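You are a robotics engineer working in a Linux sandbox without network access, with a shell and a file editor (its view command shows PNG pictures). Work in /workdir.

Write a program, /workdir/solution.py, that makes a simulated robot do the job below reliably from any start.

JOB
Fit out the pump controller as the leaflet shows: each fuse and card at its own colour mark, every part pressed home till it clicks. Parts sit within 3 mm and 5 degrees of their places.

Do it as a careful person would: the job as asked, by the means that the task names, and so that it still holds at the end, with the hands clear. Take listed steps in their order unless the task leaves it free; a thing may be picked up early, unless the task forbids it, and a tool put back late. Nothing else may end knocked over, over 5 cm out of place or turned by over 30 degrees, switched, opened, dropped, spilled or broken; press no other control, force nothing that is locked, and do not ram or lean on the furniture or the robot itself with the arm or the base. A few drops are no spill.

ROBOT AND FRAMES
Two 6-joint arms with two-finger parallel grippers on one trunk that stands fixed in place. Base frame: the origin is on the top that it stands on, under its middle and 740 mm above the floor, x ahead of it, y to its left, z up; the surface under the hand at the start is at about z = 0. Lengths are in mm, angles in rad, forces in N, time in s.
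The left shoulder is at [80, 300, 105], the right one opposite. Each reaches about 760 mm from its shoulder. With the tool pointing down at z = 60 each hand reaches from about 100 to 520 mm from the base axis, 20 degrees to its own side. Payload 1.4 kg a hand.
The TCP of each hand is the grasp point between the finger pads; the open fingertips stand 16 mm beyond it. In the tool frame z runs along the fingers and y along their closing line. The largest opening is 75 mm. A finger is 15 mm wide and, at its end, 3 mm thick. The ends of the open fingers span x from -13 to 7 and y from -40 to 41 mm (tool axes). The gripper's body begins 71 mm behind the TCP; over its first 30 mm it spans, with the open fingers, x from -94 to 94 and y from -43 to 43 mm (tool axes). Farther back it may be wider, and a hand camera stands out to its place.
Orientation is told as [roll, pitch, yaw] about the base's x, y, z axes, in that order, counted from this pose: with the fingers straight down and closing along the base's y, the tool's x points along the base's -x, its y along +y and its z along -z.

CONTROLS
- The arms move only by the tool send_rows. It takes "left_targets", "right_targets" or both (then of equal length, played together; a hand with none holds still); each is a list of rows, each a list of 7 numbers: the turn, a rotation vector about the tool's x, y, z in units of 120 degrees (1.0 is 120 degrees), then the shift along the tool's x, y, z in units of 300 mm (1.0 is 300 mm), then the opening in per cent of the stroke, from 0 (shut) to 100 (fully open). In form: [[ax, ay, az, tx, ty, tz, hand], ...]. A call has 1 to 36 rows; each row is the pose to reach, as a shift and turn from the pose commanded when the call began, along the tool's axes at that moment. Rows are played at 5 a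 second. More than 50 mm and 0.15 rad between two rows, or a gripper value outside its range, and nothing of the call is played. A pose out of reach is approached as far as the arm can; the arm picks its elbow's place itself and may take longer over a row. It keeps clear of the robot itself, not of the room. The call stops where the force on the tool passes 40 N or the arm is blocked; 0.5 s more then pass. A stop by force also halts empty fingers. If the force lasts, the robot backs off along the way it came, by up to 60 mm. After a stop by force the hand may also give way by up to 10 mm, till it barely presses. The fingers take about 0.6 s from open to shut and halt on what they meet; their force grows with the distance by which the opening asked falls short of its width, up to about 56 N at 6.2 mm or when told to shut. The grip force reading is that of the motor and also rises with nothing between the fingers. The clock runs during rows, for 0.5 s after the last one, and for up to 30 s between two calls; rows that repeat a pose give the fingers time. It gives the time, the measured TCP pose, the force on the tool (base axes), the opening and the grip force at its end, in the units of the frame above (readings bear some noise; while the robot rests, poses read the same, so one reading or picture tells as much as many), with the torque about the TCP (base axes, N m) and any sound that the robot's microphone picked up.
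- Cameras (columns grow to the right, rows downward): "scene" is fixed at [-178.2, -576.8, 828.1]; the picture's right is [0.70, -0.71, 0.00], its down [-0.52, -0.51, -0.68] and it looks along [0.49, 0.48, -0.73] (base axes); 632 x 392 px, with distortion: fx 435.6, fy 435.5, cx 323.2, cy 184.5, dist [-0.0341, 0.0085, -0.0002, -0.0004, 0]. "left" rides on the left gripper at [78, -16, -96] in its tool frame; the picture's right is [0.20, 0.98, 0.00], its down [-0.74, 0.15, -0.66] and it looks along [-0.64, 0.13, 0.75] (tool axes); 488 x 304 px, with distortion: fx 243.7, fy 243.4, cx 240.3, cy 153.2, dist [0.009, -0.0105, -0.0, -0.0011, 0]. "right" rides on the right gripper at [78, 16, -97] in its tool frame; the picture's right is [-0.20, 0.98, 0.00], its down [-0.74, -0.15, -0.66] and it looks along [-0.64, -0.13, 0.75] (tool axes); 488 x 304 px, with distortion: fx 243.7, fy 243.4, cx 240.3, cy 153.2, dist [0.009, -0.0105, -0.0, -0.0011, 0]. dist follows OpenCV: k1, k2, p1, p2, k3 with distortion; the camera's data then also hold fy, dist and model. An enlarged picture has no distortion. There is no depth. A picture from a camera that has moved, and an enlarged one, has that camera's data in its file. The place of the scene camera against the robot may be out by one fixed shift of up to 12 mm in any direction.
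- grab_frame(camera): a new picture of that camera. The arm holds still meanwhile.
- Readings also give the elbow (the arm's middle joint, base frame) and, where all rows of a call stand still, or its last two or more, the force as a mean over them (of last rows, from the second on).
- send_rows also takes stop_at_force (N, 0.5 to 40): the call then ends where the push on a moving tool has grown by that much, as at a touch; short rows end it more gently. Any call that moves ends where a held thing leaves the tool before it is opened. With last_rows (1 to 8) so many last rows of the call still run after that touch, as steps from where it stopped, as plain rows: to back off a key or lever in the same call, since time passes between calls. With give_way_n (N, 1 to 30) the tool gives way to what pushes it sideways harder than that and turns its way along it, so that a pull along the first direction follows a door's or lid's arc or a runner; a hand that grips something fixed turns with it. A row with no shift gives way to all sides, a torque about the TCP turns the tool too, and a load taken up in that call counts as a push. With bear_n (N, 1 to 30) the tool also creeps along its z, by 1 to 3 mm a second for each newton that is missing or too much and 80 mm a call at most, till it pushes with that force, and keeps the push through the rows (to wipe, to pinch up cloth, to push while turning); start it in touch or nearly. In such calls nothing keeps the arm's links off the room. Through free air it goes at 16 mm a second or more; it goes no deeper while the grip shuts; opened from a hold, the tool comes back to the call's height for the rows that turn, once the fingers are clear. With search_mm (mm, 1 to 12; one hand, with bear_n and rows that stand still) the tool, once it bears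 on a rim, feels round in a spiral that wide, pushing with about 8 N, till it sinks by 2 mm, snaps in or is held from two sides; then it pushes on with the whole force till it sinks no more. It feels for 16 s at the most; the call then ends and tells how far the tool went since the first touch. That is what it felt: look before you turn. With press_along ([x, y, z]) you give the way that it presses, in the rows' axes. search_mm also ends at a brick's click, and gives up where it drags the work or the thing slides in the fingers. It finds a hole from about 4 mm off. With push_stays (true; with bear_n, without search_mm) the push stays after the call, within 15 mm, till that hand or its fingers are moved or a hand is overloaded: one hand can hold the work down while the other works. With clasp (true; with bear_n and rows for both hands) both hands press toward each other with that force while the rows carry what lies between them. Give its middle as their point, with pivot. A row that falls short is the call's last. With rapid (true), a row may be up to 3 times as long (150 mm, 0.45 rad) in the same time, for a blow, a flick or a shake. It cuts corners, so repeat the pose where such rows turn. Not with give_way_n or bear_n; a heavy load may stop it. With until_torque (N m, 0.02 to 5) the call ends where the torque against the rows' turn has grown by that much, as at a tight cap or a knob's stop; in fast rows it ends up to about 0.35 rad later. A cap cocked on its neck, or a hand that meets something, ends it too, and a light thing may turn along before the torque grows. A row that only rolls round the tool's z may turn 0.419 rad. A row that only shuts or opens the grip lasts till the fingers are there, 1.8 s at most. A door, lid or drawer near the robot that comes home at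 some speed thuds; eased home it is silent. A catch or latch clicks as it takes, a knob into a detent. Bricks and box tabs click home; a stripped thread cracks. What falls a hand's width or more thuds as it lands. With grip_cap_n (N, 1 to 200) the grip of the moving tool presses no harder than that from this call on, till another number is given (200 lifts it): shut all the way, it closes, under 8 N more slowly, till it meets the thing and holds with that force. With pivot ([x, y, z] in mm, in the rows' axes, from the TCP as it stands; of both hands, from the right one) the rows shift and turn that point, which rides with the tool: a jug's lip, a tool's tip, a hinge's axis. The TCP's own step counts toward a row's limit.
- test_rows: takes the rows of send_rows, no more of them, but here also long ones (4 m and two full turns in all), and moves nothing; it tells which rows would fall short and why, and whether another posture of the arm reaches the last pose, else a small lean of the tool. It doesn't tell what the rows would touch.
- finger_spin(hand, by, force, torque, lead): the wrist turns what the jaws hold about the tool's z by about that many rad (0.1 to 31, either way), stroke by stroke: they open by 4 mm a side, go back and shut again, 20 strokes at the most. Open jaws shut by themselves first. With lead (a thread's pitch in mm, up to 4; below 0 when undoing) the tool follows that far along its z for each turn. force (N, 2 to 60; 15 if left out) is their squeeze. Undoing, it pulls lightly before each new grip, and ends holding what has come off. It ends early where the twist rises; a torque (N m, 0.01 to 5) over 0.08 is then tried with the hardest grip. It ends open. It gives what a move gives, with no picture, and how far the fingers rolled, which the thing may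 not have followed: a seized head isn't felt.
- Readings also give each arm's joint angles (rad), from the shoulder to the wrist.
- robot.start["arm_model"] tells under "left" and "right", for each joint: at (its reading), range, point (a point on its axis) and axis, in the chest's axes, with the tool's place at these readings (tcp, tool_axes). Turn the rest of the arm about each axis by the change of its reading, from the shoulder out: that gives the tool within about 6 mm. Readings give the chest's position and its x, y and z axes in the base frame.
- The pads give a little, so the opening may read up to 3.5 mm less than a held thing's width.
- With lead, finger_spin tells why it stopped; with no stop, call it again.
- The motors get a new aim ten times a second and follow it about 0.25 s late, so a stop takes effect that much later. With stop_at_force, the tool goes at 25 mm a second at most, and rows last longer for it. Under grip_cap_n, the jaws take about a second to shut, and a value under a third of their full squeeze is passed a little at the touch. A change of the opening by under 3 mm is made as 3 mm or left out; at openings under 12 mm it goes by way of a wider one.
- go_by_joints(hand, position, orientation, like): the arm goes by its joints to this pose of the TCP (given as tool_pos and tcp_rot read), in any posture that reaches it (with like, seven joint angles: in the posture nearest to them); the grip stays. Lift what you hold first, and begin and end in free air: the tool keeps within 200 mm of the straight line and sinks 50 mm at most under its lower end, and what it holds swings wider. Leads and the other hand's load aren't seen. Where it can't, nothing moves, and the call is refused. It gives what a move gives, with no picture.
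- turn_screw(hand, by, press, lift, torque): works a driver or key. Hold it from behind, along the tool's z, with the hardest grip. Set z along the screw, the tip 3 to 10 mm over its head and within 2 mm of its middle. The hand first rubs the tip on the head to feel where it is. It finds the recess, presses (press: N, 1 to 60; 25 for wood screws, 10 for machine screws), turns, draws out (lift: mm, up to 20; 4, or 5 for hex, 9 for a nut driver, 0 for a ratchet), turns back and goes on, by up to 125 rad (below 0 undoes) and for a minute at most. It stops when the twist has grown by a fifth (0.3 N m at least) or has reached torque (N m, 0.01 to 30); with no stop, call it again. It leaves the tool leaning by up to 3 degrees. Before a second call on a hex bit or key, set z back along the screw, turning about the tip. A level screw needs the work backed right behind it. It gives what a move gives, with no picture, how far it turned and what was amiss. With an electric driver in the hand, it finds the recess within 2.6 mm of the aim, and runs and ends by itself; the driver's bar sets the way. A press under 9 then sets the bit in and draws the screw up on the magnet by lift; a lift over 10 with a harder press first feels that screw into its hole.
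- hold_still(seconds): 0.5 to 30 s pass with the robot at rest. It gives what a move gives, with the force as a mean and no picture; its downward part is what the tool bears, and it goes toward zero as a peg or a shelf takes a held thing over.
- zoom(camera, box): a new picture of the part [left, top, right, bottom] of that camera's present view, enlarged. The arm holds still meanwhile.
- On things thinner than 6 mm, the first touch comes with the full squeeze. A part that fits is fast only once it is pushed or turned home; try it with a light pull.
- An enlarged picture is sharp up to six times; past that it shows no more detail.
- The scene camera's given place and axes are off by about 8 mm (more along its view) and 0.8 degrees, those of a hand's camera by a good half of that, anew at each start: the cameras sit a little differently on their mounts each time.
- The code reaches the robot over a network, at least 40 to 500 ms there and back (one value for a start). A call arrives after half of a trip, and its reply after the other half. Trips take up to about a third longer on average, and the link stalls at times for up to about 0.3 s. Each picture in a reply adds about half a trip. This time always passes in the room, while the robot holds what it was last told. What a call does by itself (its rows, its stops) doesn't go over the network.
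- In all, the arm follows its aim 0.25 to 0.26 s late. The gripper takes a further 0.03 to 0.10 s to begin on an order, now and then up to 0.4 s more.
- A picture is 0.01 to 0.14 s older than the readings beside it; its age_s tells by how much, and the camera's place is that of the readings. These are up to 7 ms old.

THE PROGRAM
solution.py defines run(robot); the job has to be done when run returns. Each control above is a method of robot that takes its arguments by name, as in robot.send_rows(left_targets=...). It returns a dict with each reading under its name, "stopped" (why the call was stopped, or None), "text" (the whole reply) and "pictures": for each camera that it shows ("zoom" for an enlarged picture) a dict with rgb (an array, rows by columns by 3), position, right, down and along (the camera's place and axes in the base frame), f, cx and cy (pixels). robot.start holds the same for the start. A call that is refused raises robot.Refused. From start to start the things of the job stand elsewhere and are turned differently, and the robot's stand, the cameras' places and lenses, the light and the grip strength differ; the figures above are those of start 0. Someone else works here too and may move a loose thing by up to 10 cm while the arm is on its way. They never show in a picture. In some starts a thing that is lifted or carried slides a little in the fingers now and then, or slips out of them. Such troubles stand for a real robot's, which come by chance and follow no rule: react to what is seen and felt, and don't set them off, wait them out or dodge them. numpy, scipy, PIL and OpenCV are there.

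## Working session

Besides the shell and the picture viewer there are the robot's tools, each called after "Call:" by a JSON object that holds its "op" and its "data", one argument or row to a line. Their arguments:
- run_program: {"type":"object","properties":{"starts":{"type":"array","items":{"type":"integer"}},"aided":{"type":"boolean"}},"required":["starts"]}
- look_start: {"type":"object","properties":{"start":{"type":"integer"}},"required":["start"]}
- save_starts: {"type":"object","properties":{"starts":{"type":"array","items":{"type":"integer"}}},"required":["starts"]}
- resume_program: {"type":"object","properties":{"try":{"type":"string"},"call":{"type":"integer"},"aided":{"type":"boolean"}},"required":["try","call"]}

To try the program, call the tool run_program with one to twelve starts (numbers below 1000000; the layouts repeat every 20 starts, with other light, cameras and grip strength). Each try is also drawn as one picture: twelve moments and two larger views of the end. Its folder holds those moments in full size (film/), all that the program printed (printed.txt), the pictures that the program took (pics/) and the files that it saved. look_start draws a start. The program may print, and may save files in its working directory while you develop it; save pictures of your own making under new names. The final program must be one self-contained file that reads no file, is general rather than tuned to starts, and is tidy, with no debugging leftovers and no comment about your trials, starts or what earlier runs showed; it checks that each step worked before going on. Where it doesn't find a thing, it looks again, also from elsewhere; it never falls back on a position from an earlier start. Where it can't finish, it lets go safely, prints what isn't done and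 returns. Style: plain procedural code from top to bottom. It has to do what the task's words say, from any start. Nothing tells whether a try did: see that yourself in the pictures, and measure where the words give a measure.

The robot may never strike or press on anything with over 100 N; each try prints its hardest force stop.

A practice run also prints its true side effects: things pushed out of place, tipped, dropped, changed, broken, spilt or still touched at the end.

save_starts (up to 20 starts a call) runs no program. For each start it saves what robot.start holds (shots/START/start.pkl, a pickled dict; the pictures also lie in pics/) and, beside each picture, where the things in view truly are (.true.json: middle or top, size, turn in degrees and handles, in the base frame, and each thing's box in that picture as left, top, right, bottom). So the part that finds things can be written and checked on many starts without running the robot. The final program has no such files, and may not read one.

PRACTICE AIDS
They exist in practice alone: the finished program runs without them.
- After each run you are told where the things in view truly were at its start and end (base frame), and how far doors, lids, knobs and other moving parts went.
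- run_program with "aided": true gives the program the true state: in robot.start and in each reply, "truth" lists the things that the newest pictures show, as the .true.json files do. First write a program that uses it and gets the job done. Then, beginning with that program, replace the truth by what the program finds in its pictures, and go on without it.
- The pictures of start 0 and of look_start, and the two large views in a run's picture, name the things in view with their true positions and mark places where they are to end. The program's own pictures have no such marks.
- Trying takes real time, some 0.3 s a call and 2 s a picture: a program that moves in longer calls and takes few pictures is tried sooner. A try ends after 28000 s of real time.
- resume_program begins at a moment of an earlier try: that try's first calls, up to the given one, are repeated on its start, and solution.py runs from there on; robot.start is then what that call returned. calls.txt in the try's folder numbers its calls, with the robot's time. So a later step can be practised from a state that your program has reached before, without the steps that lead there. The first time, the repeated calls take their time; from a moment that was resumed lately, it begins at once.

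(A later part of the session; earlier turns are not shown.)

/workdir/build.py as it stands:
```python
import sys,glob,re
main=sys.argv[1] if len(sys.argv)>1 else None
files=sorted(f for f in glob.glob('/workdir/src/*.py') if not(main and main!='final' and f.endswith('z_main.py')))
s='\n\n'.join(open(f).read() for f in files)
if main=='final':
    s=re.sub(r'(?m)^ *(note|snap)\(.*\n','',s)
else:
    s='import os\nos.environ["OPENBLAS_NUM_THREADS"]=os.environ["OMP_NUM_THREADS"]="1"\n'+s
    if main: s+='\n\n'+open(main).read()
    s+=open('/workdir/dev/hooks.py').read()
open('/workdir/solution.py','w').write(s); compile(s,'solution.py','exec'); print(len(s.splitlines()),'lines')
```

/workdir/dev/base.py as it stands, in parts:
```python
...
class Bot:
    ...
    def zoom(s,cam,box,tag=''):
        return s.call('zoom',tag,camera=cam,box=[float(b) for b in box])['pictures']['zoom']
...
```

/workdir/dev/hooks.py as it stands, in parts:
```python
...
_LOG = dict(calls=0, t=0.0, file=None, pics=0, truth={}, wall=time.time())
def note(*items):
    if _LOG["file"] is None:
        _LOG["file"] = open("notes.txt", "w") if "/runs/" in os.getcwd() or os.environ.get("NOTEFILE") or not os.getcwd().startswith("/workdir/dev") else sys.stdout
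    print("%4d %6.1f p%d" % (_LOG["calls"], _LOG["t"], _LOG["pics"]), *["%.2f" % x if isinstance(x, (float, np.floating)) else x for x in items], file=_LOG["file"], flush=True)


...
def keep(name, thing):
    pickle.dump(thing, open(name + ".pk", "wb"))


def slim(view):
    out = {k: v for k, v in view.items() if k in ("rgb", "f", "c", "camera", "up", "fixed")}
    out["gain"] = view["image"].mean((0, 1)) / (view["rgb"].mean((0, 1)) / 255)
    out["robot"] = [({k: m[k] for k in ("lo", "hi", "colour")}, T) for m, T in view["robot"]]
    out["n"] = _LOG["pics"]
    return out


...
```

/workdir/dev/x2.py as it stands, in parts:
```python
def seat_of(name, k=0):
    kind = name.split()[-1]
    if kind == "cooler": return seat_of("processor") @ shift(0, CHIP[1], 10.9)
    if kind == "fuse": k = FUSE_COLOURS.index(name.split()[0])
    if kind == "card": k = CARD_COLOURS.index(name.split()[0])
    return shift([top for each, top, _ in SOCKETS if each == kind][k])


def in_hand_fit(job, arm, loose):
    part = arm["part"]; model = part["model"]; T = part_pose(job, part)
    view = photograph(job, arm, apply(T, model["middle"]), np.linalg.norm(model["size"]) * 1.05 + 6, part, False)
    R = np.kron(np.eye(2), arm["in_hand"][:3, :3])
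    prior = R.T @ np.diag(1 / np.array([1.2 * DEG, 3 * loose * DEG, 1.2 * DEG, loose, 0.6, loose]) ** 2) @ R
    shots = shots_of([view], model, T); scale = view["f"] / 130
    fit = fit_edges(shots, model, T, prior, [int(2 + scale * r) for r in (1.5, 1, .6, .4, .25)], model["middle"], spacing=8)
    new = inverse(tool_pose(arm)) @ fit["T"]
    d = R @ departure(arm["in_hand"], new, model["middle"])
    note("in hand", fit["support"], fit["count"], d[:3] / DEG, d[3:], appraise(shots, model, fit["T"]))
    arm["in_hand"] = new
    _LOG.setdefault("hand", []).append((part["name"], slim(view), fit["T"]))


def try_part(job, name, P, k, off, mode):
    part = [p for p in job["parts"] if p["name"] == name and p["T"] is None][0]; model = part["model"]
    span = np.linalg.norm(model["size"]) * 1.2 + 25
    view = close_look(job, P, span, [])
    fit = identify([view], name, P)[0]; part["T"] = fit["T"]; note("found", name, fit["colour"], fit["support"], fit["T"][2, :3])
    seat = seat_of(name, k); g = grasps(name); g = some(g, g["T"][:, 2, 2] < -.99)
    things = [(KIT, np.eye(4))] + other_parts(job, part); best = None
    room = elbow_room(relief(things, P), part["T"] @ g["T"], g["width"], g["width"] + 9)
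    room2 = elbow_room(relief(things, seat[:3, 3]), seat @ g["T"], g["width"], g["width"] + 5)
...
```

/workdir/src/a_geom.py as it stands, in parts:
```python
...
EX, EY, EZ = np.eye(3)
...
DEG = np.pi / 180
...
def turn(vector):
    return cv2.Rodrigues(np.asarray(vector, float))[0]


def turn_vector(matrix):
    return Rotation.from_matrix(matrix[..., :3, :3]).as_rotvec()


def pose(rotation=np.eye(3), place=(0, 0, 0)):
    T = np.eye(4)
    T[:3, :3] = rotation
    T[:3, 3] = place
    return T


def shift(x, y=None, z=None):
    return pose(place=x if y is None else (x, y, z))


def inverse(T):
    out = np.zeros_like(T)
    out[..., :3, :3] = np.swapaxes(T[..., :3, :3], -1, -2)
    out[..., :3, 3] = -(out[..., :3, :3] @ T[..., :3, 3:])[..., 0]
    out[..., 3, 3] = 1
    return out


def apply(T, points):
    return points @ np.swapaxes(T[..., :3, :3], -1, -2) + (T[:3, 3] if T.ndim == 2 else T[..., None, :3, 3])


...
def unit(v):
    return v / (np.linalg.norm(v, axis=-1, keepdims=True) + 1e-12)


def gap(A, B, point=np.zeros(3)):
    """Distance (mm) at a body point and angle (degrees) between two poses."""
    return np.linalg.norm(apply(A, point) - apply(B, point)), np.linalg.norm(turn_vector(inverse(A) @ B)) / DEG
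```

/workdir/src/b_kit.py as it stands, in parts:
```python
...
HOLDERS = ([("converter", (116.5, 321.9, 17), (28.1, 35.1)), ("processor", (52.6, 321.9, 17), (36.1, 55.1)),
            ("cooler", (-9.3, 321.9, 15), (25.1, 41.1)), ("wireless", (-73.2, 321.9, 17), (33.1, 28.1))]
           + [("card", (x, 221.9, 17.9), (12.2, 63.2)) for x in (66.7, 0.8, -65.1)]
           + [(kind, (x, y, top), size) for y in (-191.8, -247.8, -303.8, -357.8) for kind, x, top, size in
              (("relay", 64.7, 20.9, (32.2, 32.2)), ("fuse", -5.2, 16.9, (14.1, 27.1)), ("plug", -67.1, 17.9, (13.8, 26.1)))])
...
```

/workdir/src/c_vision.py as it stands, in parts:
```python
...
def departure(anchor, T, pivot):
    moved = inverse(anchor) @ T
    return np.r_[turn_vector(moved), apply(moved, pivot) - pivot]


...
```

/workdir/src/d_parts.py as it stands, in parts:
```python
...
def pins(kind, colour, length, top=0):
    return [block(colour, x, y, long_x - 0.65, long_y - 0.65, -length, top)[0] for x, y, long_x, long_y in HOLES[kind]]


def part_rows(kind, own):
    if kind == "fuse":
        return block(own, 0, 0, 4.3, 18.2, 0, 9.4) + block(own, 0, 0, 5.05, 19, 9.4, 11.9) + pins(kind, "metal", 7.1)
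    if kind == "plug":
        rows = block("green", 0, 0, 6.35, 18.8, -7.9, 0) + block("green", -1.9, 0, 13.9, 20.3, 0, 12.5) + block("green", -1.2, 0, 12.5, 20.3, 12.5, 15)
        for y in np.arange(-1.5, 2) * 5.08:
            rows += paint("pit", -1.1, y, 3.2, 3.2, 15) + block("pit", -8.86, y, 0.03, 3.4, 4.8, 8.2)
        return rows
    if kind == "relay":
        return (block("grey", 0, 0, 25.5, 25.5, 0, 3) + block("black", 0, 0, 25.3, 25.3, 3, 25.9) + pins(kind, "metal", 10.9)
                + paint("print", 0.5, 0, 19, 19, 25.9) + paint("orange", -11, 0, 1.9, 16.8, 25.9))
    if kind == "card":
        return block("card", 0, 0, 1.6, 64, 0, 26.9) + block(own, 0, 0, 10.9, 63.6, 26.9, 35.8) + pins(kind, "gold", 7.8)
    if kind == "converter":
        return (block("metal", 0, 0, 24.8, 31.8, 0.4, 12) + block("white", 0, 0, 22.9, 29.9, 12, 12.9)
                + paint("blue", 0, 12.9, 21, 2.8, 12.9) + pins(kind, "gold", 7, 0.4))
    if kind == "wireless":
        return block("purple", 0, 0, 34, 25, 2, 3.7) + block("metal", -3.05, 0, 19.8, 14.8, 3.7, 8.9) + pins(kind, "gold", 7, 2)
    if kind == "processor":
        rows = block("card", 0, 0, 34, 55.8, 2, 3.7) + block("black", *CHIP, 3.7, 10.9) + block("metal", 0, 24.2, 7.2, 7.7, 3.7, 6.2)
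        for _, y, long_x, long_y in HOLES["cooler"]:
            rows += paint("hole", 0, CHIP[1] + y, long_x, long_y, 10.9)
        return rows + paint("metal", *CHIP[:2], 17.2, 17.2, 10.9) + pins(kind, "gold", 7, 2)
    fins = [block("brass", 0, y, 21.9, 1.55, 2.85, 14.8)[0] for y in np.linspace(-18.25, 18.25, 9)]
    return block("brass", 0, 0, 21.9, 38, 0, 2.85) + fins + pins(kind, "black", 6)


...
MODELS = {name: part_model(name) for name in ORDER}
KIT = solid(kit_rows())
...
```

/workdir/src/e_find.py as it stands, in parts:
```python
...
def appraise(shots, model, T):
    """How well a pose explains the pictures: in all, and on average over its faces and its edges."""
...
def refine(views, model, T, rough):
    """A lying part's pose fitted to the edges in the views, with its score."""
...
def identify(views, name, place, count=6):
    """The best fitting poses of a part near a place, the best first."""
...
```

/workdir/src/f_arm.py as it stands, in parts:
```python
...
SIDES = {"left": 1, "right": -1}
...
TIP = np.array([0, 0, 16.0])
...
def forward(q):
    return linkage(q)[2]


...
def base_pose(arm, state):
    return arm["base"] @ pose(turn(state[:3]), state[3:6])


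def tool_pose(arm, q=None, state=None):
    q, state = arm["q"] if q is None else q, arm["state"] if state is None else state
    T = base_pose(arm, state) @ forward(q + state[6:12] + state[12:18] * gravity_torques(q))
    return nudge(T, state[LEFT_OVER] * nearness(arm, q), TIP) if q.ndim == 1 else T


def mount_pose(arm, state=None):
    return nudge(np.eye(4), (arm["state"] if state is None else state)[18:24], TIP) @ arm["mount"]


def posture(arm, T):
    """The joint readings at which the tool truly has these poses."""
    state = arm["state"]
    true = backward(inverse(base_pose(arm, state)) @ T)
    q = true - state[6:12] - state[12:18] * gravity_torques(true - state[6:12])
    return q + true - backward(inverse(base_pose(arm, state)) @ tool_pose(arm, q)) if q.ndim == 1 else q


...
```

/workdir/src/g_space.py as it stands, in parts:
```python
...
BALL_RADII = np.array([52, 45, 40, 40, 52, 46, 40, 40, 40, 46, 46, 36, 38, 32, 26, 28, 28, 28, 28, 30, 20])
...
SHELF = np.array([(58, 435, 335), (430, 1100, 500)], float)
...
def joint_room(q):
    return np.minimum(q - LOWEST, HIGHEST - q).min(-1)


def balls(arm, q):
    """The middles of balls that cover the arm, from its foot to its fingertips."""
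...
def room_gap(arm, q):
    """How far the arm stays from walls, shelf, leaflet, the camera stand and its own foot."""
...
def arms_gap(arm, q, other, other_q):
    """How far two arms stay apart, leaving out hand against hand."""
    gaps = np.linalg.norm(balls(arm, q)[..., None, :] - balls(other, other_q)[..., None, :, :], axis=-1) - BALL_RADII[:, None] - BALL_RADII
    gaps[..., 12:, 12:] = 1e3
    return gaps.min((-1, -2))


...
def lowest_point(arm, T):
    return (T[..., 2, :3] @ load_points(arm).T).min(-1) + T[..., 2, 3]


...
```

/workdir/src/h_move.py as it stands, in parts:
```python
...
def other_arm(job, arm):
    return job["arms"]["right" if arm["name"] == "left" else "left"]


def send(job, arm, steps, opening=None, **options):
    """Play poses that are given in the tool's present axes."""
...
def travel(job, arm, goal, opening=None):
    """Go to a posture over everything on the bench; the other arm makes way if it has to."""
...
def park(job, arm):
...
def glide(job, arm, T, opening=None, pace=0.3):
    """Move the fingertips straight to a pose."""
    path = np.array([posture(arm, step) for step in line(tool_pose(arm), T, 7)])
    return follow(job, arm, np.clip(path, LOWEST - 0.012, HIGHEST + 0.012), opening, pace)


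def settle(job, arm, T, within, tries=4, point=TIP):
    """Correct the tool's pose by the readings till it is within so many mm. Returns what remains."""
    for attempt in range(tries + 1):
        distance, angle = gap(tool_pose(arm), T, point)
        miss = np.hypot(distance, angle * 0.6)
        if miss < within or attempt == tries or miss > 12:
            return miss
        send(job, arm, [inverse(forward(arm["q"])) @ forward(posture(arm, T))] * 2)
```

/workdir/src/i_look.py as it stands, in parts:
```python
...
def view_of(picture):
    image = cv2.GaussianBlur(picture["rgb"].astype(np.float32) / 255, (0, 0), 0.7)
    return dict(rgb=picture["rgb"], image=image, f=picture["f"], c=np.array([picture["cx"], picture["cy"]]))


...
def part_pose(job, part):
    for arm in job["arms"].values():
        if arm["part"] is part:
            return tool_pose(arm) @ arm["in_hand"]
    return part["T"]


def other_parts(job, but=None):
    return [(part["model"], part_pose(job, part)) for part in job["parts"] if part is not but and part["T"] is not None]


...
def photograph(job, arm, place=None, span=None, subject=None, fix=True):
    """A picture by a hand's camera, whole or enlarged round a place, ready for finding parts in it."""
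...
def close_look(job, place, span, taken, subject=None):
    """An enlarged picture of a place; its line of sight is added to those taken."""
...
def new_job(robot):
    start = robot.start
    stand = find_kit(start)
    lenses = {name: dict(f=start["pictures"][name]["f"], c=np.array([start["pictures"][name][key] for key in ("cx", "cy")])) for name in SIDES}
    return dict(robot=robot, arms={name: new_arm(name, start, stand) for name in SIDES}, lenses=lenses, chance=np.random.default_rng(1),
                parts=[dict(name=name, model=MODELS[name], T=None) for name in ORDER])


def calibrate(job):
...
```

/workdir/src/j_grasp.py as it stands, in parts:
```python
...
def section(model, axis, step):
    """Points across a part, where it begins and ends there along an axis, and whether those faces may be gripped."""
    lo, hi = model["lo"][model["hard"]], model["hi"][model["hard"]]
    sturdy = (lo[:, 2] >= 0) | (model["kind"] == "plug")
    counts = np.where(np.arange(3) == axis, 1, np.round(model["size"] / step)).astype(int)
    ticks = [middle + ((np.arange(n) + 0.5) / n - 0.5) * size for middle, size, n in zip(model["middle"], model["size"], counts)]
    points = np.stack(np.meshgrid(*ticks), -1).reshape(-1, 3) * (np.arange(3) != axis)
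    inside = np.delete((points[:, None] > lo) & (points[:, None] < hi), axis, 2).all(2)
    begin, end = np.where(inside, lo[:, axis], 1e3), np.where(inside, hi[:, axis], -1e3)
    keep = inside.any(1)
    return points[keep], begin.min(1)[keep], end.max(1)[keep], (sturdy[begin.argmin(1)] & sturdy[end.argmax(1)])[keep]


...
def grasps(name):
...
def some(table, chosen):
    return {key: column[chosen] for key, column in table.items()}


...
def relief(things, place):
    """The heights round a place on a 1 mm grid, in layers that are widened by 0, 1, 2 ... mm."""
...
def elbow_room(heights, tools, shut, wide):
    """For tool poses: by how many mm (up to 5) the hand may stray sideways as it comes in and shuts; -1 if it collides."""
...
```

```bash
cd /workdir && python - <<'EOF'
s=open('src/d_parts.py').read()
s=s.replace('pins(kind, "gold", 7, 2)','pins(kind, "gold", 7, 4.7)')
open('src/d_parts.py','w').write(s)
s=open('src/j_grasp.py').read()
s=s.replace('''    inside = np.delete((points[:, None] > lo) & (points[:, None] < hi), axis, 2).all(2)
''','''    swell = np.maximum(step - (hi - lo), 0) / 2
    inside = np.delete((points[:, None] > lo - swell) & (points[:, None] < hi + swell), axis, 2).all(2)
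''')
open('src/j_grasp.py','w').write(s)
s=open('src/h_move.py').read()
a=s.index('def settle')
s=s[:a]+'''def steal_up(job, arm, T, way, within, tries=4, point=TIP):
    """Bring the tool to a pose along a direction. Each joint takes a short run-up, so that its friction always lags alike."""
    for _ in range(tries):
        goal = posture(arm, T)
        run = goal - posture(arm, shift(-5 * way) @ T)
        run = np.sign(run) * np.maximum(np.abs(run), RUN_UP)
        send(job, arm, inverse(forward(arm["q"])) @ forward(goal - run * np.array(SHARES)[:, None]))
        distance, angle = gap(tool_pose(arm), T, point)
        note("steal", departure(T, tool_pose(arm), point) / ([DEG] * 3 + [1] * 3), (arm["q"] - goal) * 1e3)
        if np.hypot(distance, angle * 0.5) < within or distance > 10:
            break
    return distance


RUN_UP, SHARES = 0.014, (1, 1, 0.6, 0.3, 0.1, 0)
'''
open('src/h_move.py','w').write(s)

s=open('dev/x2.py').read()
a=s.index('def try_part')
s=s[:a]+'''def try_part(job, name, P, trials):
    part = [p for p in job["parts"] if p["name"] == name and p["T"] is None][0]; model = part["model"]
    span = np.linalg.norm(model["size"]) * 1.2 + 25
    view = close_look(job, P, span, [])
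    fit = identify([view], name, P)[0]; part["T"] = fit["T"]; note("found", name, fit["colour"], fit["support"], fit["T"][2, :3])
    _LOG.setdefault("hand", []).append((name, slim(view), fit["T"]))
    for kind, top, _ in HOLDERS:
        if kind == model["kind"] and np.linalg.norm((P - top)[:2]) < 3: part["T"] = shift(top)
    seat = seat_of(name, 0); g = grasps(name); g = some(g, g["T"][:, 2, 2] < -.95)
    things = [(KIT, np.eye(4))] + other_parts(job, part); best = None
    room = elbow_room(relief(things, P), part["T"] @ g["T"], g["width"], g["width"] + 9)
    room2 = elbow_room(relief(things, seat[:3, 3]), seat @ g["T"], g["width"], g["width"] + 5)
    for arm in job["arms"].values():
        for twin in model["twins"]:
            q = posture(arm, part["T"] @ g["T"]); B = balls(arm, q)
            own = (np.linalg.norm(B[:, 11:, None] - B[:, None, :4], axis=-1) - BALL_RADII[11:, None] - BALL_RADII[:4]).min((1, 2))
            ok = np.minimum(joint_room(q), joint_room(posture(arm, shift(0, 0, 25) @ seat @ twin @ g["T"])))
            score = np.where((ok > .06) & (room > 1) & (room2 > 1) & (own > 22) & (room_gap(arm, q) > 8), g["firm"] + .05 * (room + room2) - .05 * np.linalg.norm(g["contact"][:, :2], axis=1) - .3 * (g["width"] > 33) - 10 * (1 + g["T"][:, 2, 2]), -9)
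            if best is None or score.max() > best[0]: best = score.max(), arm, some(g, score.argmax()), twin
    if best[0] < -5: note("no grasp"); return
    _, arm, g, twin = best; seat = seat @ twin; G = g["T"].astype(float)
    note("grasp", arm["name"], best[0], g["width"], g["firm"], G[:3, 3], G[:3, 1], G[:3, 2])
    park(job, other_arm(job, arm))
    if not travel(job, arm, posture(arm, part["T"] @ G @ shift(0, 0, -35)), g["width"] + 9): return note("no way")
    view = photograph(job, arm, apply(part["T"], model["middle"]), span + 40, part)
    fit = refine([view], model, part["T"], False); note("again", fit["colour"], fit["support"], *gap(fit["T"], part["T"]))
    if part["T"][2, 2] != 1: part["T"] = fit["T"]
    _LOG["hand"].append((name, slim(view), fit["T"]))
    goal = part["T"] @ G
    above = goal @ shift(0, 0, -float(model["hi"][:, 2].max() - G[2, 3] + 19))
    glide(job, arm, above); steal_up(job, arm, above, goal[:3, 2], .6, 2)
    glide(job, arm, goal, pace=.12); note("at grasp", departure(goal, tool_pose(arm), TIP))
    arm["in_hand"] = inverse(tool_pose(arm)) @ part["T"]
    r = send(job, arm, [np.eye(4)] * 2, 0); note("shut", arm["width"], r[arm["name"] + "_gripper_force"])
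    if abs(arm["width"] - g["width"] + 1) > 2:
        send(job, arm, [np.eye(4)] * 2, g["width"] + 9); glide(job, arm, shift(0, 0, 50) @ tool_pose(arm)); return
    arm["in_hand"] = shift(0, -apply(arm["in_hand"], g["contact"])[1], 0) @ arm["in_hand"]; arm["part"] = part
    glide(job, arm, shift(0, 0, 40) @ tool_pose(arm), pace=.2)
    in_hand_fit(job, arm, 1.5)
    length = -model["lo"][:, 2].min()
    travel(job, arm, posture(arm, shift(0, 0, length + 14) @ seat @ inverse(arm["in_hand"])))
    def where(tag, r=None):
        d = departure(seat, part_pose(job, part), -length * EZ)
        note(tag, "rot", d[:3] / DEG, "pos", d[3:], *([r[arm["name"] + "_contact_force"], arm["width"], r.get("heard"), r.get("the %s tool went since the first touch" % arm["name"]), (r["stopped"] or "")[28:90]] if r else []))
    for off, search in trials:
        target = seat @ pose(turn(off[2] * DEG * EZ), (off[0], off[1], length + 4))
        glide(job, arm, shift(0, 0, 3) @ target @ inverse(arm["in_hand"]))
        photograph(job, arm, seat[:3, 3], 110, part); in_hand_fit(job, arm, 1.0)
        steal_up(job, arm, target @ inverse(arm["in_hand"]), -EZ, .3, 4, apply(arm["in_hand"], -length * EZ)); where("hover")
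        down = arm["in_hand"][:3, :3] @ -EZ; t = _LOG["t"]
        r = send(job, arm, [np.eye(4)] * 2, bear_n=25, search_mm=search, press_along=down.tolist()); where("SEARCH %s %s %s %.0fs" % (name, off, search, _LOG["t"] - t), r)
        snapped = r.get("heard")
        if r["stopped"] and not snapped:
            r = send(job, arm, [np.eye(4)] * 10, bear_n=28, press_along=down.tolist()); where("more", r); snapped = r.get("heard")
        if not r["stopped"]:
            r = send(job, arm, [shift(down * d) for d in (2, 4, 6, 8, 10)], stop_at_force=2); where("reset", r)
        if (off, search) != trials[-1]:
            r = send(job, arm, [shift(-down * d) for d in np.arange(1, 9) * (4 if snapped else 2)]); where("pulled", r)
    part["T"] = part_pose(job, part)
    r = send(job, arm, [np.eye(4)] * 3, g["width"] + 6); where("open", r); arm["part"] = None
    glide(job, arm, shift(0, 0, 45) @ tool_pose(arm))
    view = photograph(job, arm, seat[:3, 3], span + 20, part)
    fit = refine([view], model, seat @ shift(0, 0, .8), False); d = departure(seat, fit["T"], np.zeros(3)); part["T"] = fit["T"]
    note("RESULT", name, fit["support"], d[:3] / DEG, d[3:]); _LOG["hand"].append((name, slim(view), fit["T"])); keep("hand", _LOG["hand"])


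def run(robot):
    job = new_job(robot)
    SHELF[0] = -30, 400, 335
    calibrate(job)
    ym = np.mean([300 * SIDES[a["name"]] - base_pose(a, a["state"])[1, 3] for a in job["arms"].values()]); ym = round(ym / 50) * 50
    start = int(os.getcwd().split("start")[-1]); note("ymat", ym); keep("arms", job["arms"])
    arm, room = job["arms"]["right"], []
    q = job["chance"].uniform((-.5, -2.2, .4, -1.2, -1.3, -2), (1.3, -.5, 2.5, 1.7, 1.3, 2), (60000, 6)); T = tool_pose(arm, q); C = T @ mount_pose(arm)
    way = unit(np.array([60, 480, 400]) - C[:, :3, 3]); ok = ((way * C[:, :3, 2]).sum(1) > .93) & (lowest_point(arm, T) > 120)
    q, C = q[ok], C[ok]; ok = (room_gap(arm, q) > 50) & (arms_gap(arm, q, job["arms"]["left"], job["arms"]["left"]["q"]) > 50) & (np.abs(C[:, 2, 0]) < .5); q, C = q[ok], C[ok]
    travel(job, job["arms"]["left"], np.array([-.1, -2.6, 2.4, 1.2, 0, 0]))
    for want in ((150, 100, 250), (-120, 100, 350), (100, 50, 500)):
        if travel(job, arm, q[np.linalg.norm(C[:, :3, 3] - want, axis=1).argmin()]):
            v = view_of(robot.zoom(camera="right", box=[0, 0, 488, 304])["pictures"]["zoom"]); room.append(dict(rgb=v["rgb"], f=v["f"], c=v["c"], camera=tool_pose(arm) @ mount_pose(arm)))
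    keep("room", room); park(job, arm); park(job, job["arms"]["left"])
    if start == 2:
        arm, out = job["arms"]["left"], []
        q = job["chance"].uniform((-1, -2.6, 1.6, .3, -1, -2), (1, -1.2, 2.75, 1.76, 1, 2), (40000, 6)); B = balls(arm, q)
        own = (np.linalg.norm(B[:, 11:, None] - B[:, None, :4], axis=-1) - BALL_RADII[11:, None] - BALL_RADII[:4]).min((1, 2))
        q = q[(own > -15) & (own < 45) & (B[:, -1, 2] > 10) & (B[:, -1, 2] < 150)][:250]
        for each in q:
            step = inverse(forward(arm["q"])) @ forward(each)
            try: out.append((each, robot.test_rows(left_targets=[np.r_[turn_vector(step) / (120 * DEG), step[:3, 3] / 300, 30].tolist()])["text"]))
            except robot.Refused as e: out.append((each, "REFUSED" + str(e)))
        keep("probe", out)
    done = set(); trials = [((0, 0, 0), 2), ((.8, 0, 0), 2), ((0, -1.5, 0), 3), ((0, 0, 2), 2), ((0, 0, 0), 1)]
    for (n, c), t in sorted(_LOG["truth"].items(), key=lambda k: "cooler" in k[0][0]):
        name = [k for k in MODELS if all(w in n for w in k.split())]
        if name and t["tilt"] < 10 and name[0] not in done and name[0].split()[-1] in {18: "wireless relay processor cooler", 7: "wireless card fuse", 8: "converter relay processor cooler", 5: "card relay converter", 17: "fuse wireless", 2: "", 4: "wireless converter", 11: ""}[start]:
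            done.add(name[0])
            try: try_part(job, name[0], np.array(c) - (330, ym, 0), trials[-1:] if name[0] == "processor" and start == 8 else trials)
            except Exception: note(traceback.format_exc())
'''
s=s.replace(', appraise(shots, model, fit["T"]))',', appraise(shots, model, fit["T"])["colour"])')
open('dev/x3.py','w').write(s)
EOF
python build.py dev/x3.py
```

```text
1634 lines
```

Call:
{"op": "run_program", "data": {
  "starts": [18,7,8,5,17,2,4,11],
  "aided": true
}}

```text
start 18: the program ran to its end; ended at 805 s after 288 calls; force stops 0; side effects: none; picture: runs/012_start18/film.png
truly, at the start (base frame, mm): converter module middle [411.0, 224.0, 18.0], turned 42.0 degrees; wireless module middle [179.0, 220.0, 8.0], turned -13.0 degrees; processor module middle [454.0, 105.0, 17.0], turned 150.0 degrees; finned cooler middle [278.0, 213.0, 19.0], turned -2.0 degrees; red blade fuse middle [288.0, -457.0, 11.0], turned -42.0 degrees; yellow blade fuse middle [325.0, -342.0, 20.0], turned -90.0 degrees; blue blade fuse middle [139.0, -564.0, 3.0], turned -46.0 degrees; green blade fuse middle [253.0, -376.0, 11.0], turned -70.0 degrees; terminal plug middle [207.0, -323.0, 14.0], turned -137.0 degrees; terminal plug middle [355.0, -401.0, 15.0], turned 7.0 degrees; terminal plug middle [305.0, -564.0, 7.0], turned -75.0 degrees; terminal plug middle [210.0, -395.0, 15.0], turned 52.0 degrees; cube relay middle [520.0, -313.0, 21.0], turned -134.0 degrees; cube relay middle [395.0, -398.0, 29.0], turned -90.0 degrees; cube relay middle [448.0, -420.0, 21.0], turned 172.0 degrees; cube relay middle [395.0, -508.0, 29.0], turned -90.0 degrees
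truly, at the end (base frame, mm): converter module middle [411.0, 223.0, 18.0], turned 42.0 degrees; wireless module middle [281.0, -117.0, 39.0], turned -92.0 degrees; processor module middle [283.0, -53.0, 33.0], turned -90.0 degrees; finned cooler middle [285.0, -54.0, 52.0], turned 88.0 degrees; red blade fuse middle [289.0, -458.0, 11.0], turned -42.0 degrees; blue blade fuse middle [139.0, -564.0, 3.0], turned -46.0 degrees; green blade fuse middle [253.0, -377.0, 11.0], turned -70.0 degrees; terminal plug middle [202.0, -326.0, 11.0], turned -150.0 degrees; terminal plug middle [355.0, -401.0, 15.0], turned 7.0 degrees; terminal plug middle [305.0, -564.0, 7.0], turned -75.0 degrees; terminal plug middle [210.0, -396.0, 15.0], turned 52.0 degrees; cube relay middle [521.0, -314.0, 21.0], turned -121.0 degrees; cube relay middle [384.0, -167.0, 55.0], turned -91.0 degrees; cube relay middle [449.0, -421.0, 21.0], turned 172.0 degrees; cube relay middle [396.0, -509.0, 29.0], turned -90.0 degrees; red output card middle [214.0, 74.0, 12.0], turned -17.0 degrees

start 7: the program ran to its end; ended at 552 s after 222 calls; force stops 1, the hardest at 40 N; side effects: none; picture: runs/012_start7/film.png
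truly, at the start (base frame, mm): converter module middle [419.0, 322.0, 18.0], turned -46.0 degrees; wireless module middle [175.0, 263.0, 8.0], turned -174.0 degrees; processor module middle [512.0, 297.0, 17.0], turned -45.0 degrees; red blade fuse middle [345.0, -322.0, 11.0], turned 100.0 degrees; yellow blade fuse middle [325.0, -242.0, 20.0], turned -90.0 degrees; blue blade fuse middle [356.0, -424.0, 11.0], turned -42.0 degrees; green blade fuse middle [330.0, -267.0, 11.0], turned 53.0 degrees; terminal plug middle [159.0, -178.0, 7.0], turned -29.0 degrees; terminal plug middle [224.0, -317.0, 15.0], turned -89.0 degrees; terminal plug middle [373.0, -482.0, 7.0], turned 21.0 degrees; terminal plug middle [316.0, -500.0, 7.0], turned 160.0 degrees; cube relay middle [511.0, -209.0, 21.0], turned 155.0 degrees; cube relay middle [446.0, -297.0, 21.0], turned -142.0 degrees; cube relay middle [511.0, -290.0, 21.0], turned -122.0 degrees; cube relay middle [464.0, -343.0, 21.0], turned 82.0 degrees; red output card middle [331.0, 172.0, 32.0], turned -90.0 degrees
truly, at the end (base frame, mm): converter module middle [419.0, 322.0, 18.0], turned -46.0 degrees; wireless module middle [283.0, -18.0, 38.0], turned -86.0 degrees; processor module middle [512.0, 297.0, 17.0], turned -45.0 degrees; finned cooler middle [156.0, 321.0, 11.0], turned 60.0 degrees; red blade fuse middle [345.0, -322.0, 11.0], turned 100.0 degrees; yellow blade fuse middle [332.0, -100.0, 34.0], turned -90.0 degrees; green blade fuse middle [330.0, -267.0, 11.0], turned 53.0 degrees; terminal plug middle [159.0, -178.0, 7.0], turned -29.0 degrees; terminal plug middle [225.0, -317.0, 15.0], turned -89.0 degrees; terminal plug middle [316.0, -500.0, 7.0], turned 160.0 degrees; cube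 relay middle [511.0, -209.0, 21.0], turned 155.0 degrees; cube relay middle [447.0, -297.0, 21.0], turned -141.0 degrees; cube relay middle [511.0, -290.0, 21.0], turned -122.0 degrees; cube relay middle [464.0, -343.0, 21.0], turned 79.0 degrees; red output card middle [396.0, 48.0, 46.0], turned -90.0 degrees; yellow input card middle [427.0, 205.0, 12.0], turned 85.0 degrees

start 8: the program ran to its end; ended at 642 s after 245 calls; force stops 0; side effects: none; picture: runs/012_start8/film.png
truly, at the start (base frame, mm): converter module middle [479.0, 263.0, 18.0], turned -74.0 degrees; wireless module middle [205.0, 289.0, 11.0], turned 24.0 degrees; processor module middle [483.0, 210.0, 17.0], turned -177.0 degrees; finned cooler middle [321.0, 272.0, 20.0], turned -90.0 degrees; red blade fuse middle [343.0, -411.0, 11.0], turned -89.0 degrees; yellow blade fuse middle [345.0, -244.0, 11.0], turned -36.0 degrees; blue blade fuse middle [379.0, -504.0, 3.0], turned 48.0 degrees; green blade fuse middle [235.0, -363.0, 11.0], turned 119.0 degrees; terminal plug middle [301.0, -238.0, 15.0], turned 28.0 degrees; terminal plug middle [179.0, -402.0, 7.0], turned -103.0 degrees; terminal plug middle [174.0, -357.0, 7.0], turned 103.0 degrees; terminal plug middle [172.0, -306.0, 7.0], turned 124.0 degrees; cube relay middle [456.0, -71.0, 21.0], turned -178.0 degrees; cube relay middle [395.0, -298.0, 29.0], turned -90.0 degrees; cube relay middle [444.0, -328.0, 21.0], turned -132.0 degrees; cube relay middle [452.0, -278.0, 21.0], turned 173.0 degrees
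truly, at the end (base frame, mm): converter module middle [386.0, -19.0, 38.0], turned -89.0 degrees; wireless module middle [205.0, 289.0, 11.0], turned 24.0 degrees; processor module middle [281.0, 48.0, 33.0], turned -89.0 degrees; finned cooler middle [280.0, 46.0, 47.0], turned -90.0 degrees; red blade fuse middle [343.0, -411.0, 11.0], turned -89.0 degrees; yellow blade fuse middle [346.0, -244.0, 11.0], turned -36.0 degrees; blue blade fuse middle [379.0, -504.0, 3.0], turned 48.0 degrees; green blade fuse middle [236.0, -364.0, 11.0], turned 119.0 degrees; terminal plug middle [302.0, -238.0, 15.0], turned 28.0 degrees; terminal plug middle [179.0, -402.0, 7.0], turned -103.0 degrees; terminal plug middle [174.0, -357.0, 7.0], turned 103.0 degrees; terminal plug middle [172.0, -306.0, 7.0], turned 124.0 degrees; cube relay middle [456.0, -72.0, 21.0], turned -177.0 degrees; cube relay middle [391.0, -67.0, 56.0], turned -88.0 degrees; cube relay middle [444.0, -329.0, 21.0], turned -133.0 degrees; cube relay middle [453.0, -279.0, 21.0], turned 173.0 degrees

start 5: the program ran to its end; ended at 318 s after 132 calls; force stops 0; side effects: ctl converter is still touched; picture: runs/012_start5/film.png
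truly, at the start (base frame, mm): converter module middle [468.0, 350.0, 19.0], turned -139.0 degrees; wireless module middle [176.0, 302.0, 8.0], turned -122.0 degrees; processor module middle [437.0, 230.0, 17.0], turned -91.0 degrees; finned cooler middle [213.0, 395.0, 14.0], turned -99.0 degrees; red blade fuse middle [319.0, -277.0, 11.0], turned 81.0 degrees; yellow blade fuse middle [365.0, -209.0, 11.0], turned -120.0 degrees; blue blade fuse middle [298.0, -476.0, 3.0], turned -134.0 degrees; green blade fuse middle [280.0, -240.0, 11.0], turned 170.0 degrees; terminal plug middle [165.0, -215.0, 7.0], turned 129.0 degrees; terminal plug middle [198.0, -231.0, 11.0], turned -176.0 degrees; terminal plug middle [219.0, -297.0, 15.0], turned 169.0 degrees; cube relay middle [502.0, -77.0, 21.0], turned 154.0 degrees; cube relay middle [449.0, -297.0, 21.0], turned 126.0 degrees; cube relay middle [459.0, -230.0, 21.0], turned -164.0 degrees; cube relay middle [395.0, -358.0, 29.0], turned -90.0 degrees; red output card middle [331.0, 222.0, 32.0], turned -90.0 degrees
truly, at the end (base frame, mm): converter module middle [331.0, 210.0, 95.0], turned -180.0 degrees; wireless module middle [176.0, 302.0, 8.0], turned -122.0 degrees; processor module middle [437.0, 230.0, 17.0], turned -91.0 degrees; finned cooler middle [213.0, 395.0, 14.0], turned -98.0 degrees; red blade fuse middle [319.0, -277.0, 11.0], turned 81.0 degrees; yellow blade fuse middle [365.0, -209.0, 11.0], turned -120.0 degrees; blue blade fuse middle [298.0, -476.0, 3.0], turned -134.0 degrees; green blade fuse middle [281.0, -240.0, 11.0], turned 170.0 degrees; terminal plug middle [165.0, -215.0, 7.0], turned 129.0 degrees; terminal plug middle [213.0, -436.0, 7.0], turned -35.0 degrees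; terminal plug middle [197.0, -227.0, 7.0], turned -179.0 degrees; terminal plug middle [219.0, -296.0, 15.0], turned 169.0 degrees; cube relay middle [502.0, -77.0, 21.0], turned 153.0 degrees; cube relay middle [449.0, -297.0, 21.0], turned 126.0 degrees; cube relay middle [459.0, -230.0, 21.0], turned -164.0 degrees; red output card middle [331.0, 222.0, 32.0], turned -90.0 degrees

start 17: the program ran to its end; ended at 413 s after 163 calls; force stops 0; side effects: none; picture: runs/012_start17/film.png
truly, at the start (base frame, mm): converter module middle [390.0, 359.0, 10.0], turned 38.0 degrees; wireless module middle [161.0, 262.0, 8.0], turned -171.0 degrees; processor module middle [535.0, 214.0, 17.0], turned 32.0 degrees; finned cooler middle [318.0, 327.0, 19.0], turned -148.0 degrees; red blade fuse middle [293.0, -327.0, 11.0], turned -152.0 degrees; yellow blade fuse middle [325.0, -242.0, 20.0], turned -90.0 degrees; green blade fuse middle [325.0, -298.0, 20.0], turned -90.0 degrees; terminal plug middle [179.0, -235.0, 7.0], turned 23.0 degrees; terminal plug middle [158.0, -274.0, 7.0], turned 117.0 degrees; terminal plug middle [375.0, -454.0, 7.0], turned -59.0 degrees; cube relay middle [478.0, -253.0, 21.0], turned -139.0 degrees; cube relay middle [395.0, -298.0, 29.0], turned -90.0 degrees; cube relay middle [510.0, -299.0, 21.0], turned -177.0 degrees; cube relay middle [447.0, -329.0, 21.0], turned -145.0 degrees; red output card middle [281.0, 155.0, 19.0], turned 11.0 degrees; white sensor card middle [125.0, 41.0, 4.0], turned 106.0 degrees
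truly, at the end (base frame, mm): converter module middle [390.0, 359.0, 10.0], turned 38.0 degrees; wireless module middle [161.0, 262.0, 8.0], turned -171.0 degrees; processor module middle [535.0, 214.0, 17.0], turned 32.0 degrees; finned cooler middle [318.0, 327.0, 19.0], turned -148.0 degrees; red blade fuse middle [294.0, -327.0, 11.0], turned -152.0 degrees; yellow blade fuse middle [333.0, -100.0, 34.0], turned -90.0 degrees; green blade fuse middle [333.0, -173.0, 35.0], turned -90.0 degrees; terminal plug middle [179.0, -235.0, 7.0], turned 23.0 degrees; terminal plug middle [158.0, -274.0, 7.0], turned 117.0 degrees; cube relay middle [478.0, -254.0, 21.0], turned -139.0 degrees; cube relay middle [510.0, -299.0, 21.0], turned -177.0 degrees; red output card middle [282.0, 155.0, 19.0], turned 11.0 degrees; white sensor card middle [125.0, 41.0, 4.0], turned 106.0 degrees; yellow input card middle [378.0, 190.0, 17.0], turned -98.0 degrees; controller backplane middle [330.0, -50.0, 21.0], turned -90.0 degrees; controller kit board middle [375.0, -50.0, 11.0], turned -90.0 degrees

start 2: the program ran to its end; ended at 98 s after 286 calls; force stops 0; side effects: none; picture: runs/012_start2/film.png
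truly, at the start (base frame, mm): converter module middle [515.0, 401.0, 18.0], turned -30.0 degrees; wireless module middle [220.0, 515.0, 16.0], turned 75.0 degrees; processor module middle [442.0, 448.0, 20.0], turned 180.0 degrees; finned cooler middle [113.0, 458.0, 11.0], turned 87.0 degrees; red blade fuse middle [303.0, -150.0, 11.0], turned 180.0 degrees; yellow blade fuse middle [355.0, -64.0, 11.0], turned 29.0 degrees; blue blade fuse middle [344.0, -200.0, 11.0], turned 30.0 degrees; green blade fuse middle [352.0, -106.0, 11.0], turned -45.0 degrees; terminal plug middle [172.0, -60.0, 7.0], turned 73.0 degrees; terminal plug middle [377.0, -262.0, 7.0], turned -45.0 degrees; terminal plug middle [182.0, -194.0, 7.0], turned -40.0 degrees; terminal plug middle [239.0, -83.0, 15.0], turned -89.0 degrees; cube relay middle [491.0, 137.0, 21.0], turned -153.0 degrees; cube relay middle [444.0, -75.0, 21.0], turned 145.0 degrees; cube relay middle [442.0, -145.0, 21.0], turned 136.0 degrees; cube relay middle [489.0, -131.0, 21.0], turned 103.0 degrees
truly, at the end (base frame, mm): converter module middle [515.0, 401.0, 18.0], turned -30.0 degrees; wireless module middle [220.0, 515.0, 16.0], turned 75.0 degrees; processor module middle [442.0, 448.0, 20.0], turned 180.0 degrees; finned cooler middle [113.0, 458.0, 11.0], turned 87.0 degrees; blue blade fuse middle [344.0, -200.0, 11.0], turned 30.0 degrees; terminal plug middle [377.0, -262.0, 7.0], turned -45.0 degrees; terminal plug middle [182.0, -194.0, 7.0], turned -40.0 degrees; cube relay middle [491.0, 137.0, 21.0], turned -153.0 degrees; cube relay middle [442.0, -145.0, 21.0], turned 136.0 degrees; cube relay middle [489.0, -131.0, 21.0], turned 103.0 degrees; red output card middle [331.0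, 372.0, 32.0], turned -90.0 degrees; white sensor card middle [206.0, 331.0, 11.0], turned -70.0 degrees; yellow input card middle [397.0, 372.0, 32.0], turned -90.0 degrees; controller backplane middle [330.0, 150.0, 21.0], turned -90.0 degrees; controller kit board middle [375.0, 150.0, 11.0], turned -90.0 degrees

start 4: the program ran to its end; ended at 246 s after 99 calls; force stops 0; side effects: none; picture: runs/012_start4/film.png
truly, at the start (base frame, mm): converter module middle [369.0, 115.0, 18.0], turned 177.0 degrees; wireless module middle [294.0, 54.0, 16.0], turned -157.0 degrees; processor module middle [467.0, -1.0, 17.0], turned 170.0 degrees; finned cooler middle [134.0, 84.0, 11.0], turned -76.0 degrees; red blade fuse middle [308.0, -585.0, 11.0], turned -80.0 degrees; yellow blade fuse middle [341.0, -468.0, 11.0], turned 52.0 degrees; blue blade fuse middle [352.0, -612.0, 11.0], turned -45.0 degrees; green blade fuse middle [284.0, -503.0, 11.0], turned 178.0 degrees; terminal plug middle [209.0, -397.0, 15.0], turned 30.0 degrees; terminal plug middle [391.0, -656.0, 7.0], turned 102.0 degrees; terminal plug middle [253.0, -691.0, 7.0], turned 64.0 degrees; terminal plug middle [349.0, -544.0, 15.0], turned -90.0 degrees; cube relay middle [504.0, -412.0, 21.0], turned 111.0 degrees; cube relay middle [487.0, -513.0, 21.0], turned 156.0 degrees; cube relay middle [395.0, -554.0, 29.0], turned -90.0 degrees; cube relay middle [425.0, -509.0, 21.0], turned 138.0 degrees
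truly, at the end (base frame, mm): converter module middle [369.0, 115.0, 18.0], turned 177.0 degrees; wireless module middle [280.0, -218.0, 32.0], turned -91.0 degrees; processor module middle [467.0, -1.0, 17.0], turned 170.0 degrees; finned cooler middle [134.0, 84.0, 11.0], turned -76.0 degrees; green blade fuse middle [284.0, -503.0, 11.0], turned 178.0 degrees; terminal plug middle [209.0, -397.0, 15.0], turned 30.0 degrees; terminal plug middle [391.0, -656.0, 7.0], turned 102.0 degrees; cube relay middle [504.0, -412.0, 21.0], turned 111.0 degrees; cube relay middle [487.0, -513.0, 21.0], turned 156.0 degrees; red output card middle [331.0, -28.0, 32.0], turned -90.0 degrees; white sensor card middle [61.0, -124.0, 4.0], turned -3.0 degrees; yellow input card middle [403.0, 8.0, 21.0], turned 90.0 degrees; controller backplane middle [330.0, -250.0, 21.0], turned -90.0 degrees; controller kit board middle [375.0, -250.0, 11.0], turned -90.0 degrees; blue test plug middle [302.0, 537.0, 6.0], turned 90.0 degrees; blue test lead middle [180.0, 581.0, 3.0]

start 11: the program ran to its end; ended at 1 s after 1 calls; force stops 0; side effects: none; picture: runs/012_start11/film.png
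truly, at the start (base frame, mm): converter module middle [363.0, 309.0, 13.0], turned -168.0 degrees; wireless module middle [293.0, 273.0, 16.0], turned -133.0 degrees; processor module middle [423.0, 291.0, 16.0], turned 91.0 degrees; finned cooler middle [235.0, 287.0, 14.0], turned 127.0 degrees; red blade fuse middle [302.0, -438.0, 11.0], turned 0.0 degrees; yellow blade fuse middle [338.0, -319.0, 11.0], turned 174.0 degrees; blue blade fuse middle [360.0, -526.0, 3.0], turned 160.0 degrees; green blade fuse middle [248.0, -372.0, 11.0], turned -95.0 degrees; terminal plug middle [303.0, -280.0, 15.0], turned 53.0 degrees; terminal plug middle [289.0, -522.0, 7.0], turned -118.0 degrees; terminal plug middle [177.0, -441.0, 7.0], turned -128.0 degrees; terminal plug middle [234.0, -502.0, 7.0], turned 162.0 degrees; cube relay middle [488.0, -272.0, 21.0], turned -144.0 degrees; cube relay middle [434.0, -330.0, 21.0], turned -149.0 degrees; cube relay middle [496.0, -371.0, 21.0], turned 140.0 degrees; cube relay middle [395.0, -458.0, 29.0], turned -90.0 degrees
truly, at the end (base frame, mm): converter module middle [363.0, 309.0, 13.0], turned -168.0 degrees; wireless module middle [293.0, 273.0, 16.0], turned -133.0 degrees; processor module middle [423.0, 291.0, 16.0], turned 91.0 degrees; finned cooler middle [235.0, 287.0, 14.0], turned 127.0 degrees; red blade fuse middle [302.0, -438.0, 11.0], turned 0.0 degrees; yellow blade fuse middle [338.0, -319.0, 11.0], turned 174.0 degrees; blue blade fuse middle [360.0, -526.0, 3.0], turned 160.0 degrees; green blade fuse middle [248.0, -372.0, 11.0], turned -95.0 degrees; terminal plug middle [303.0, -280.0, 15.0], turned 53.0 degrees; terminal plug middle [289.0, -522.0, 7.0], turned -118.0 degrees; terminal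 plug middle [177.0, -441.0, 7.0], turned -128.0 degrees; terminal plug middle [234.0, -502.0, 7.0], turned 162.0 degrees; cube relay middle [488.0, -272.0, 21.0], turned -144.0 degrees; cube relay middle [434.0, -330.0, 21.0], turned -149.0 degrees; cube relay middle [496.0, -371.0, 21.0], turned 140.0 degrees; cube relay middle [395.0, -458.0, 29.0], turned -90.0 degrees
          ~~~~~~^^^^^^^^^^^^^^^^
  File "solution.py", line 1024, in follow
    reply = send(job, arm, inverse(origin) @ chunk, opening)
  File "solution.py", line 1007, in send
    reply = job["robot"].send_rows(**{arm["name"] + "_targets": rows.tolist()}, **options)
  File "solution.py", line 1599, in call
    r = getattr(self.robot, name)(**k)
           ~~~~~~~~~~~~^^
Refused: 100.13333333333333 is not a number from 0 to 100
```

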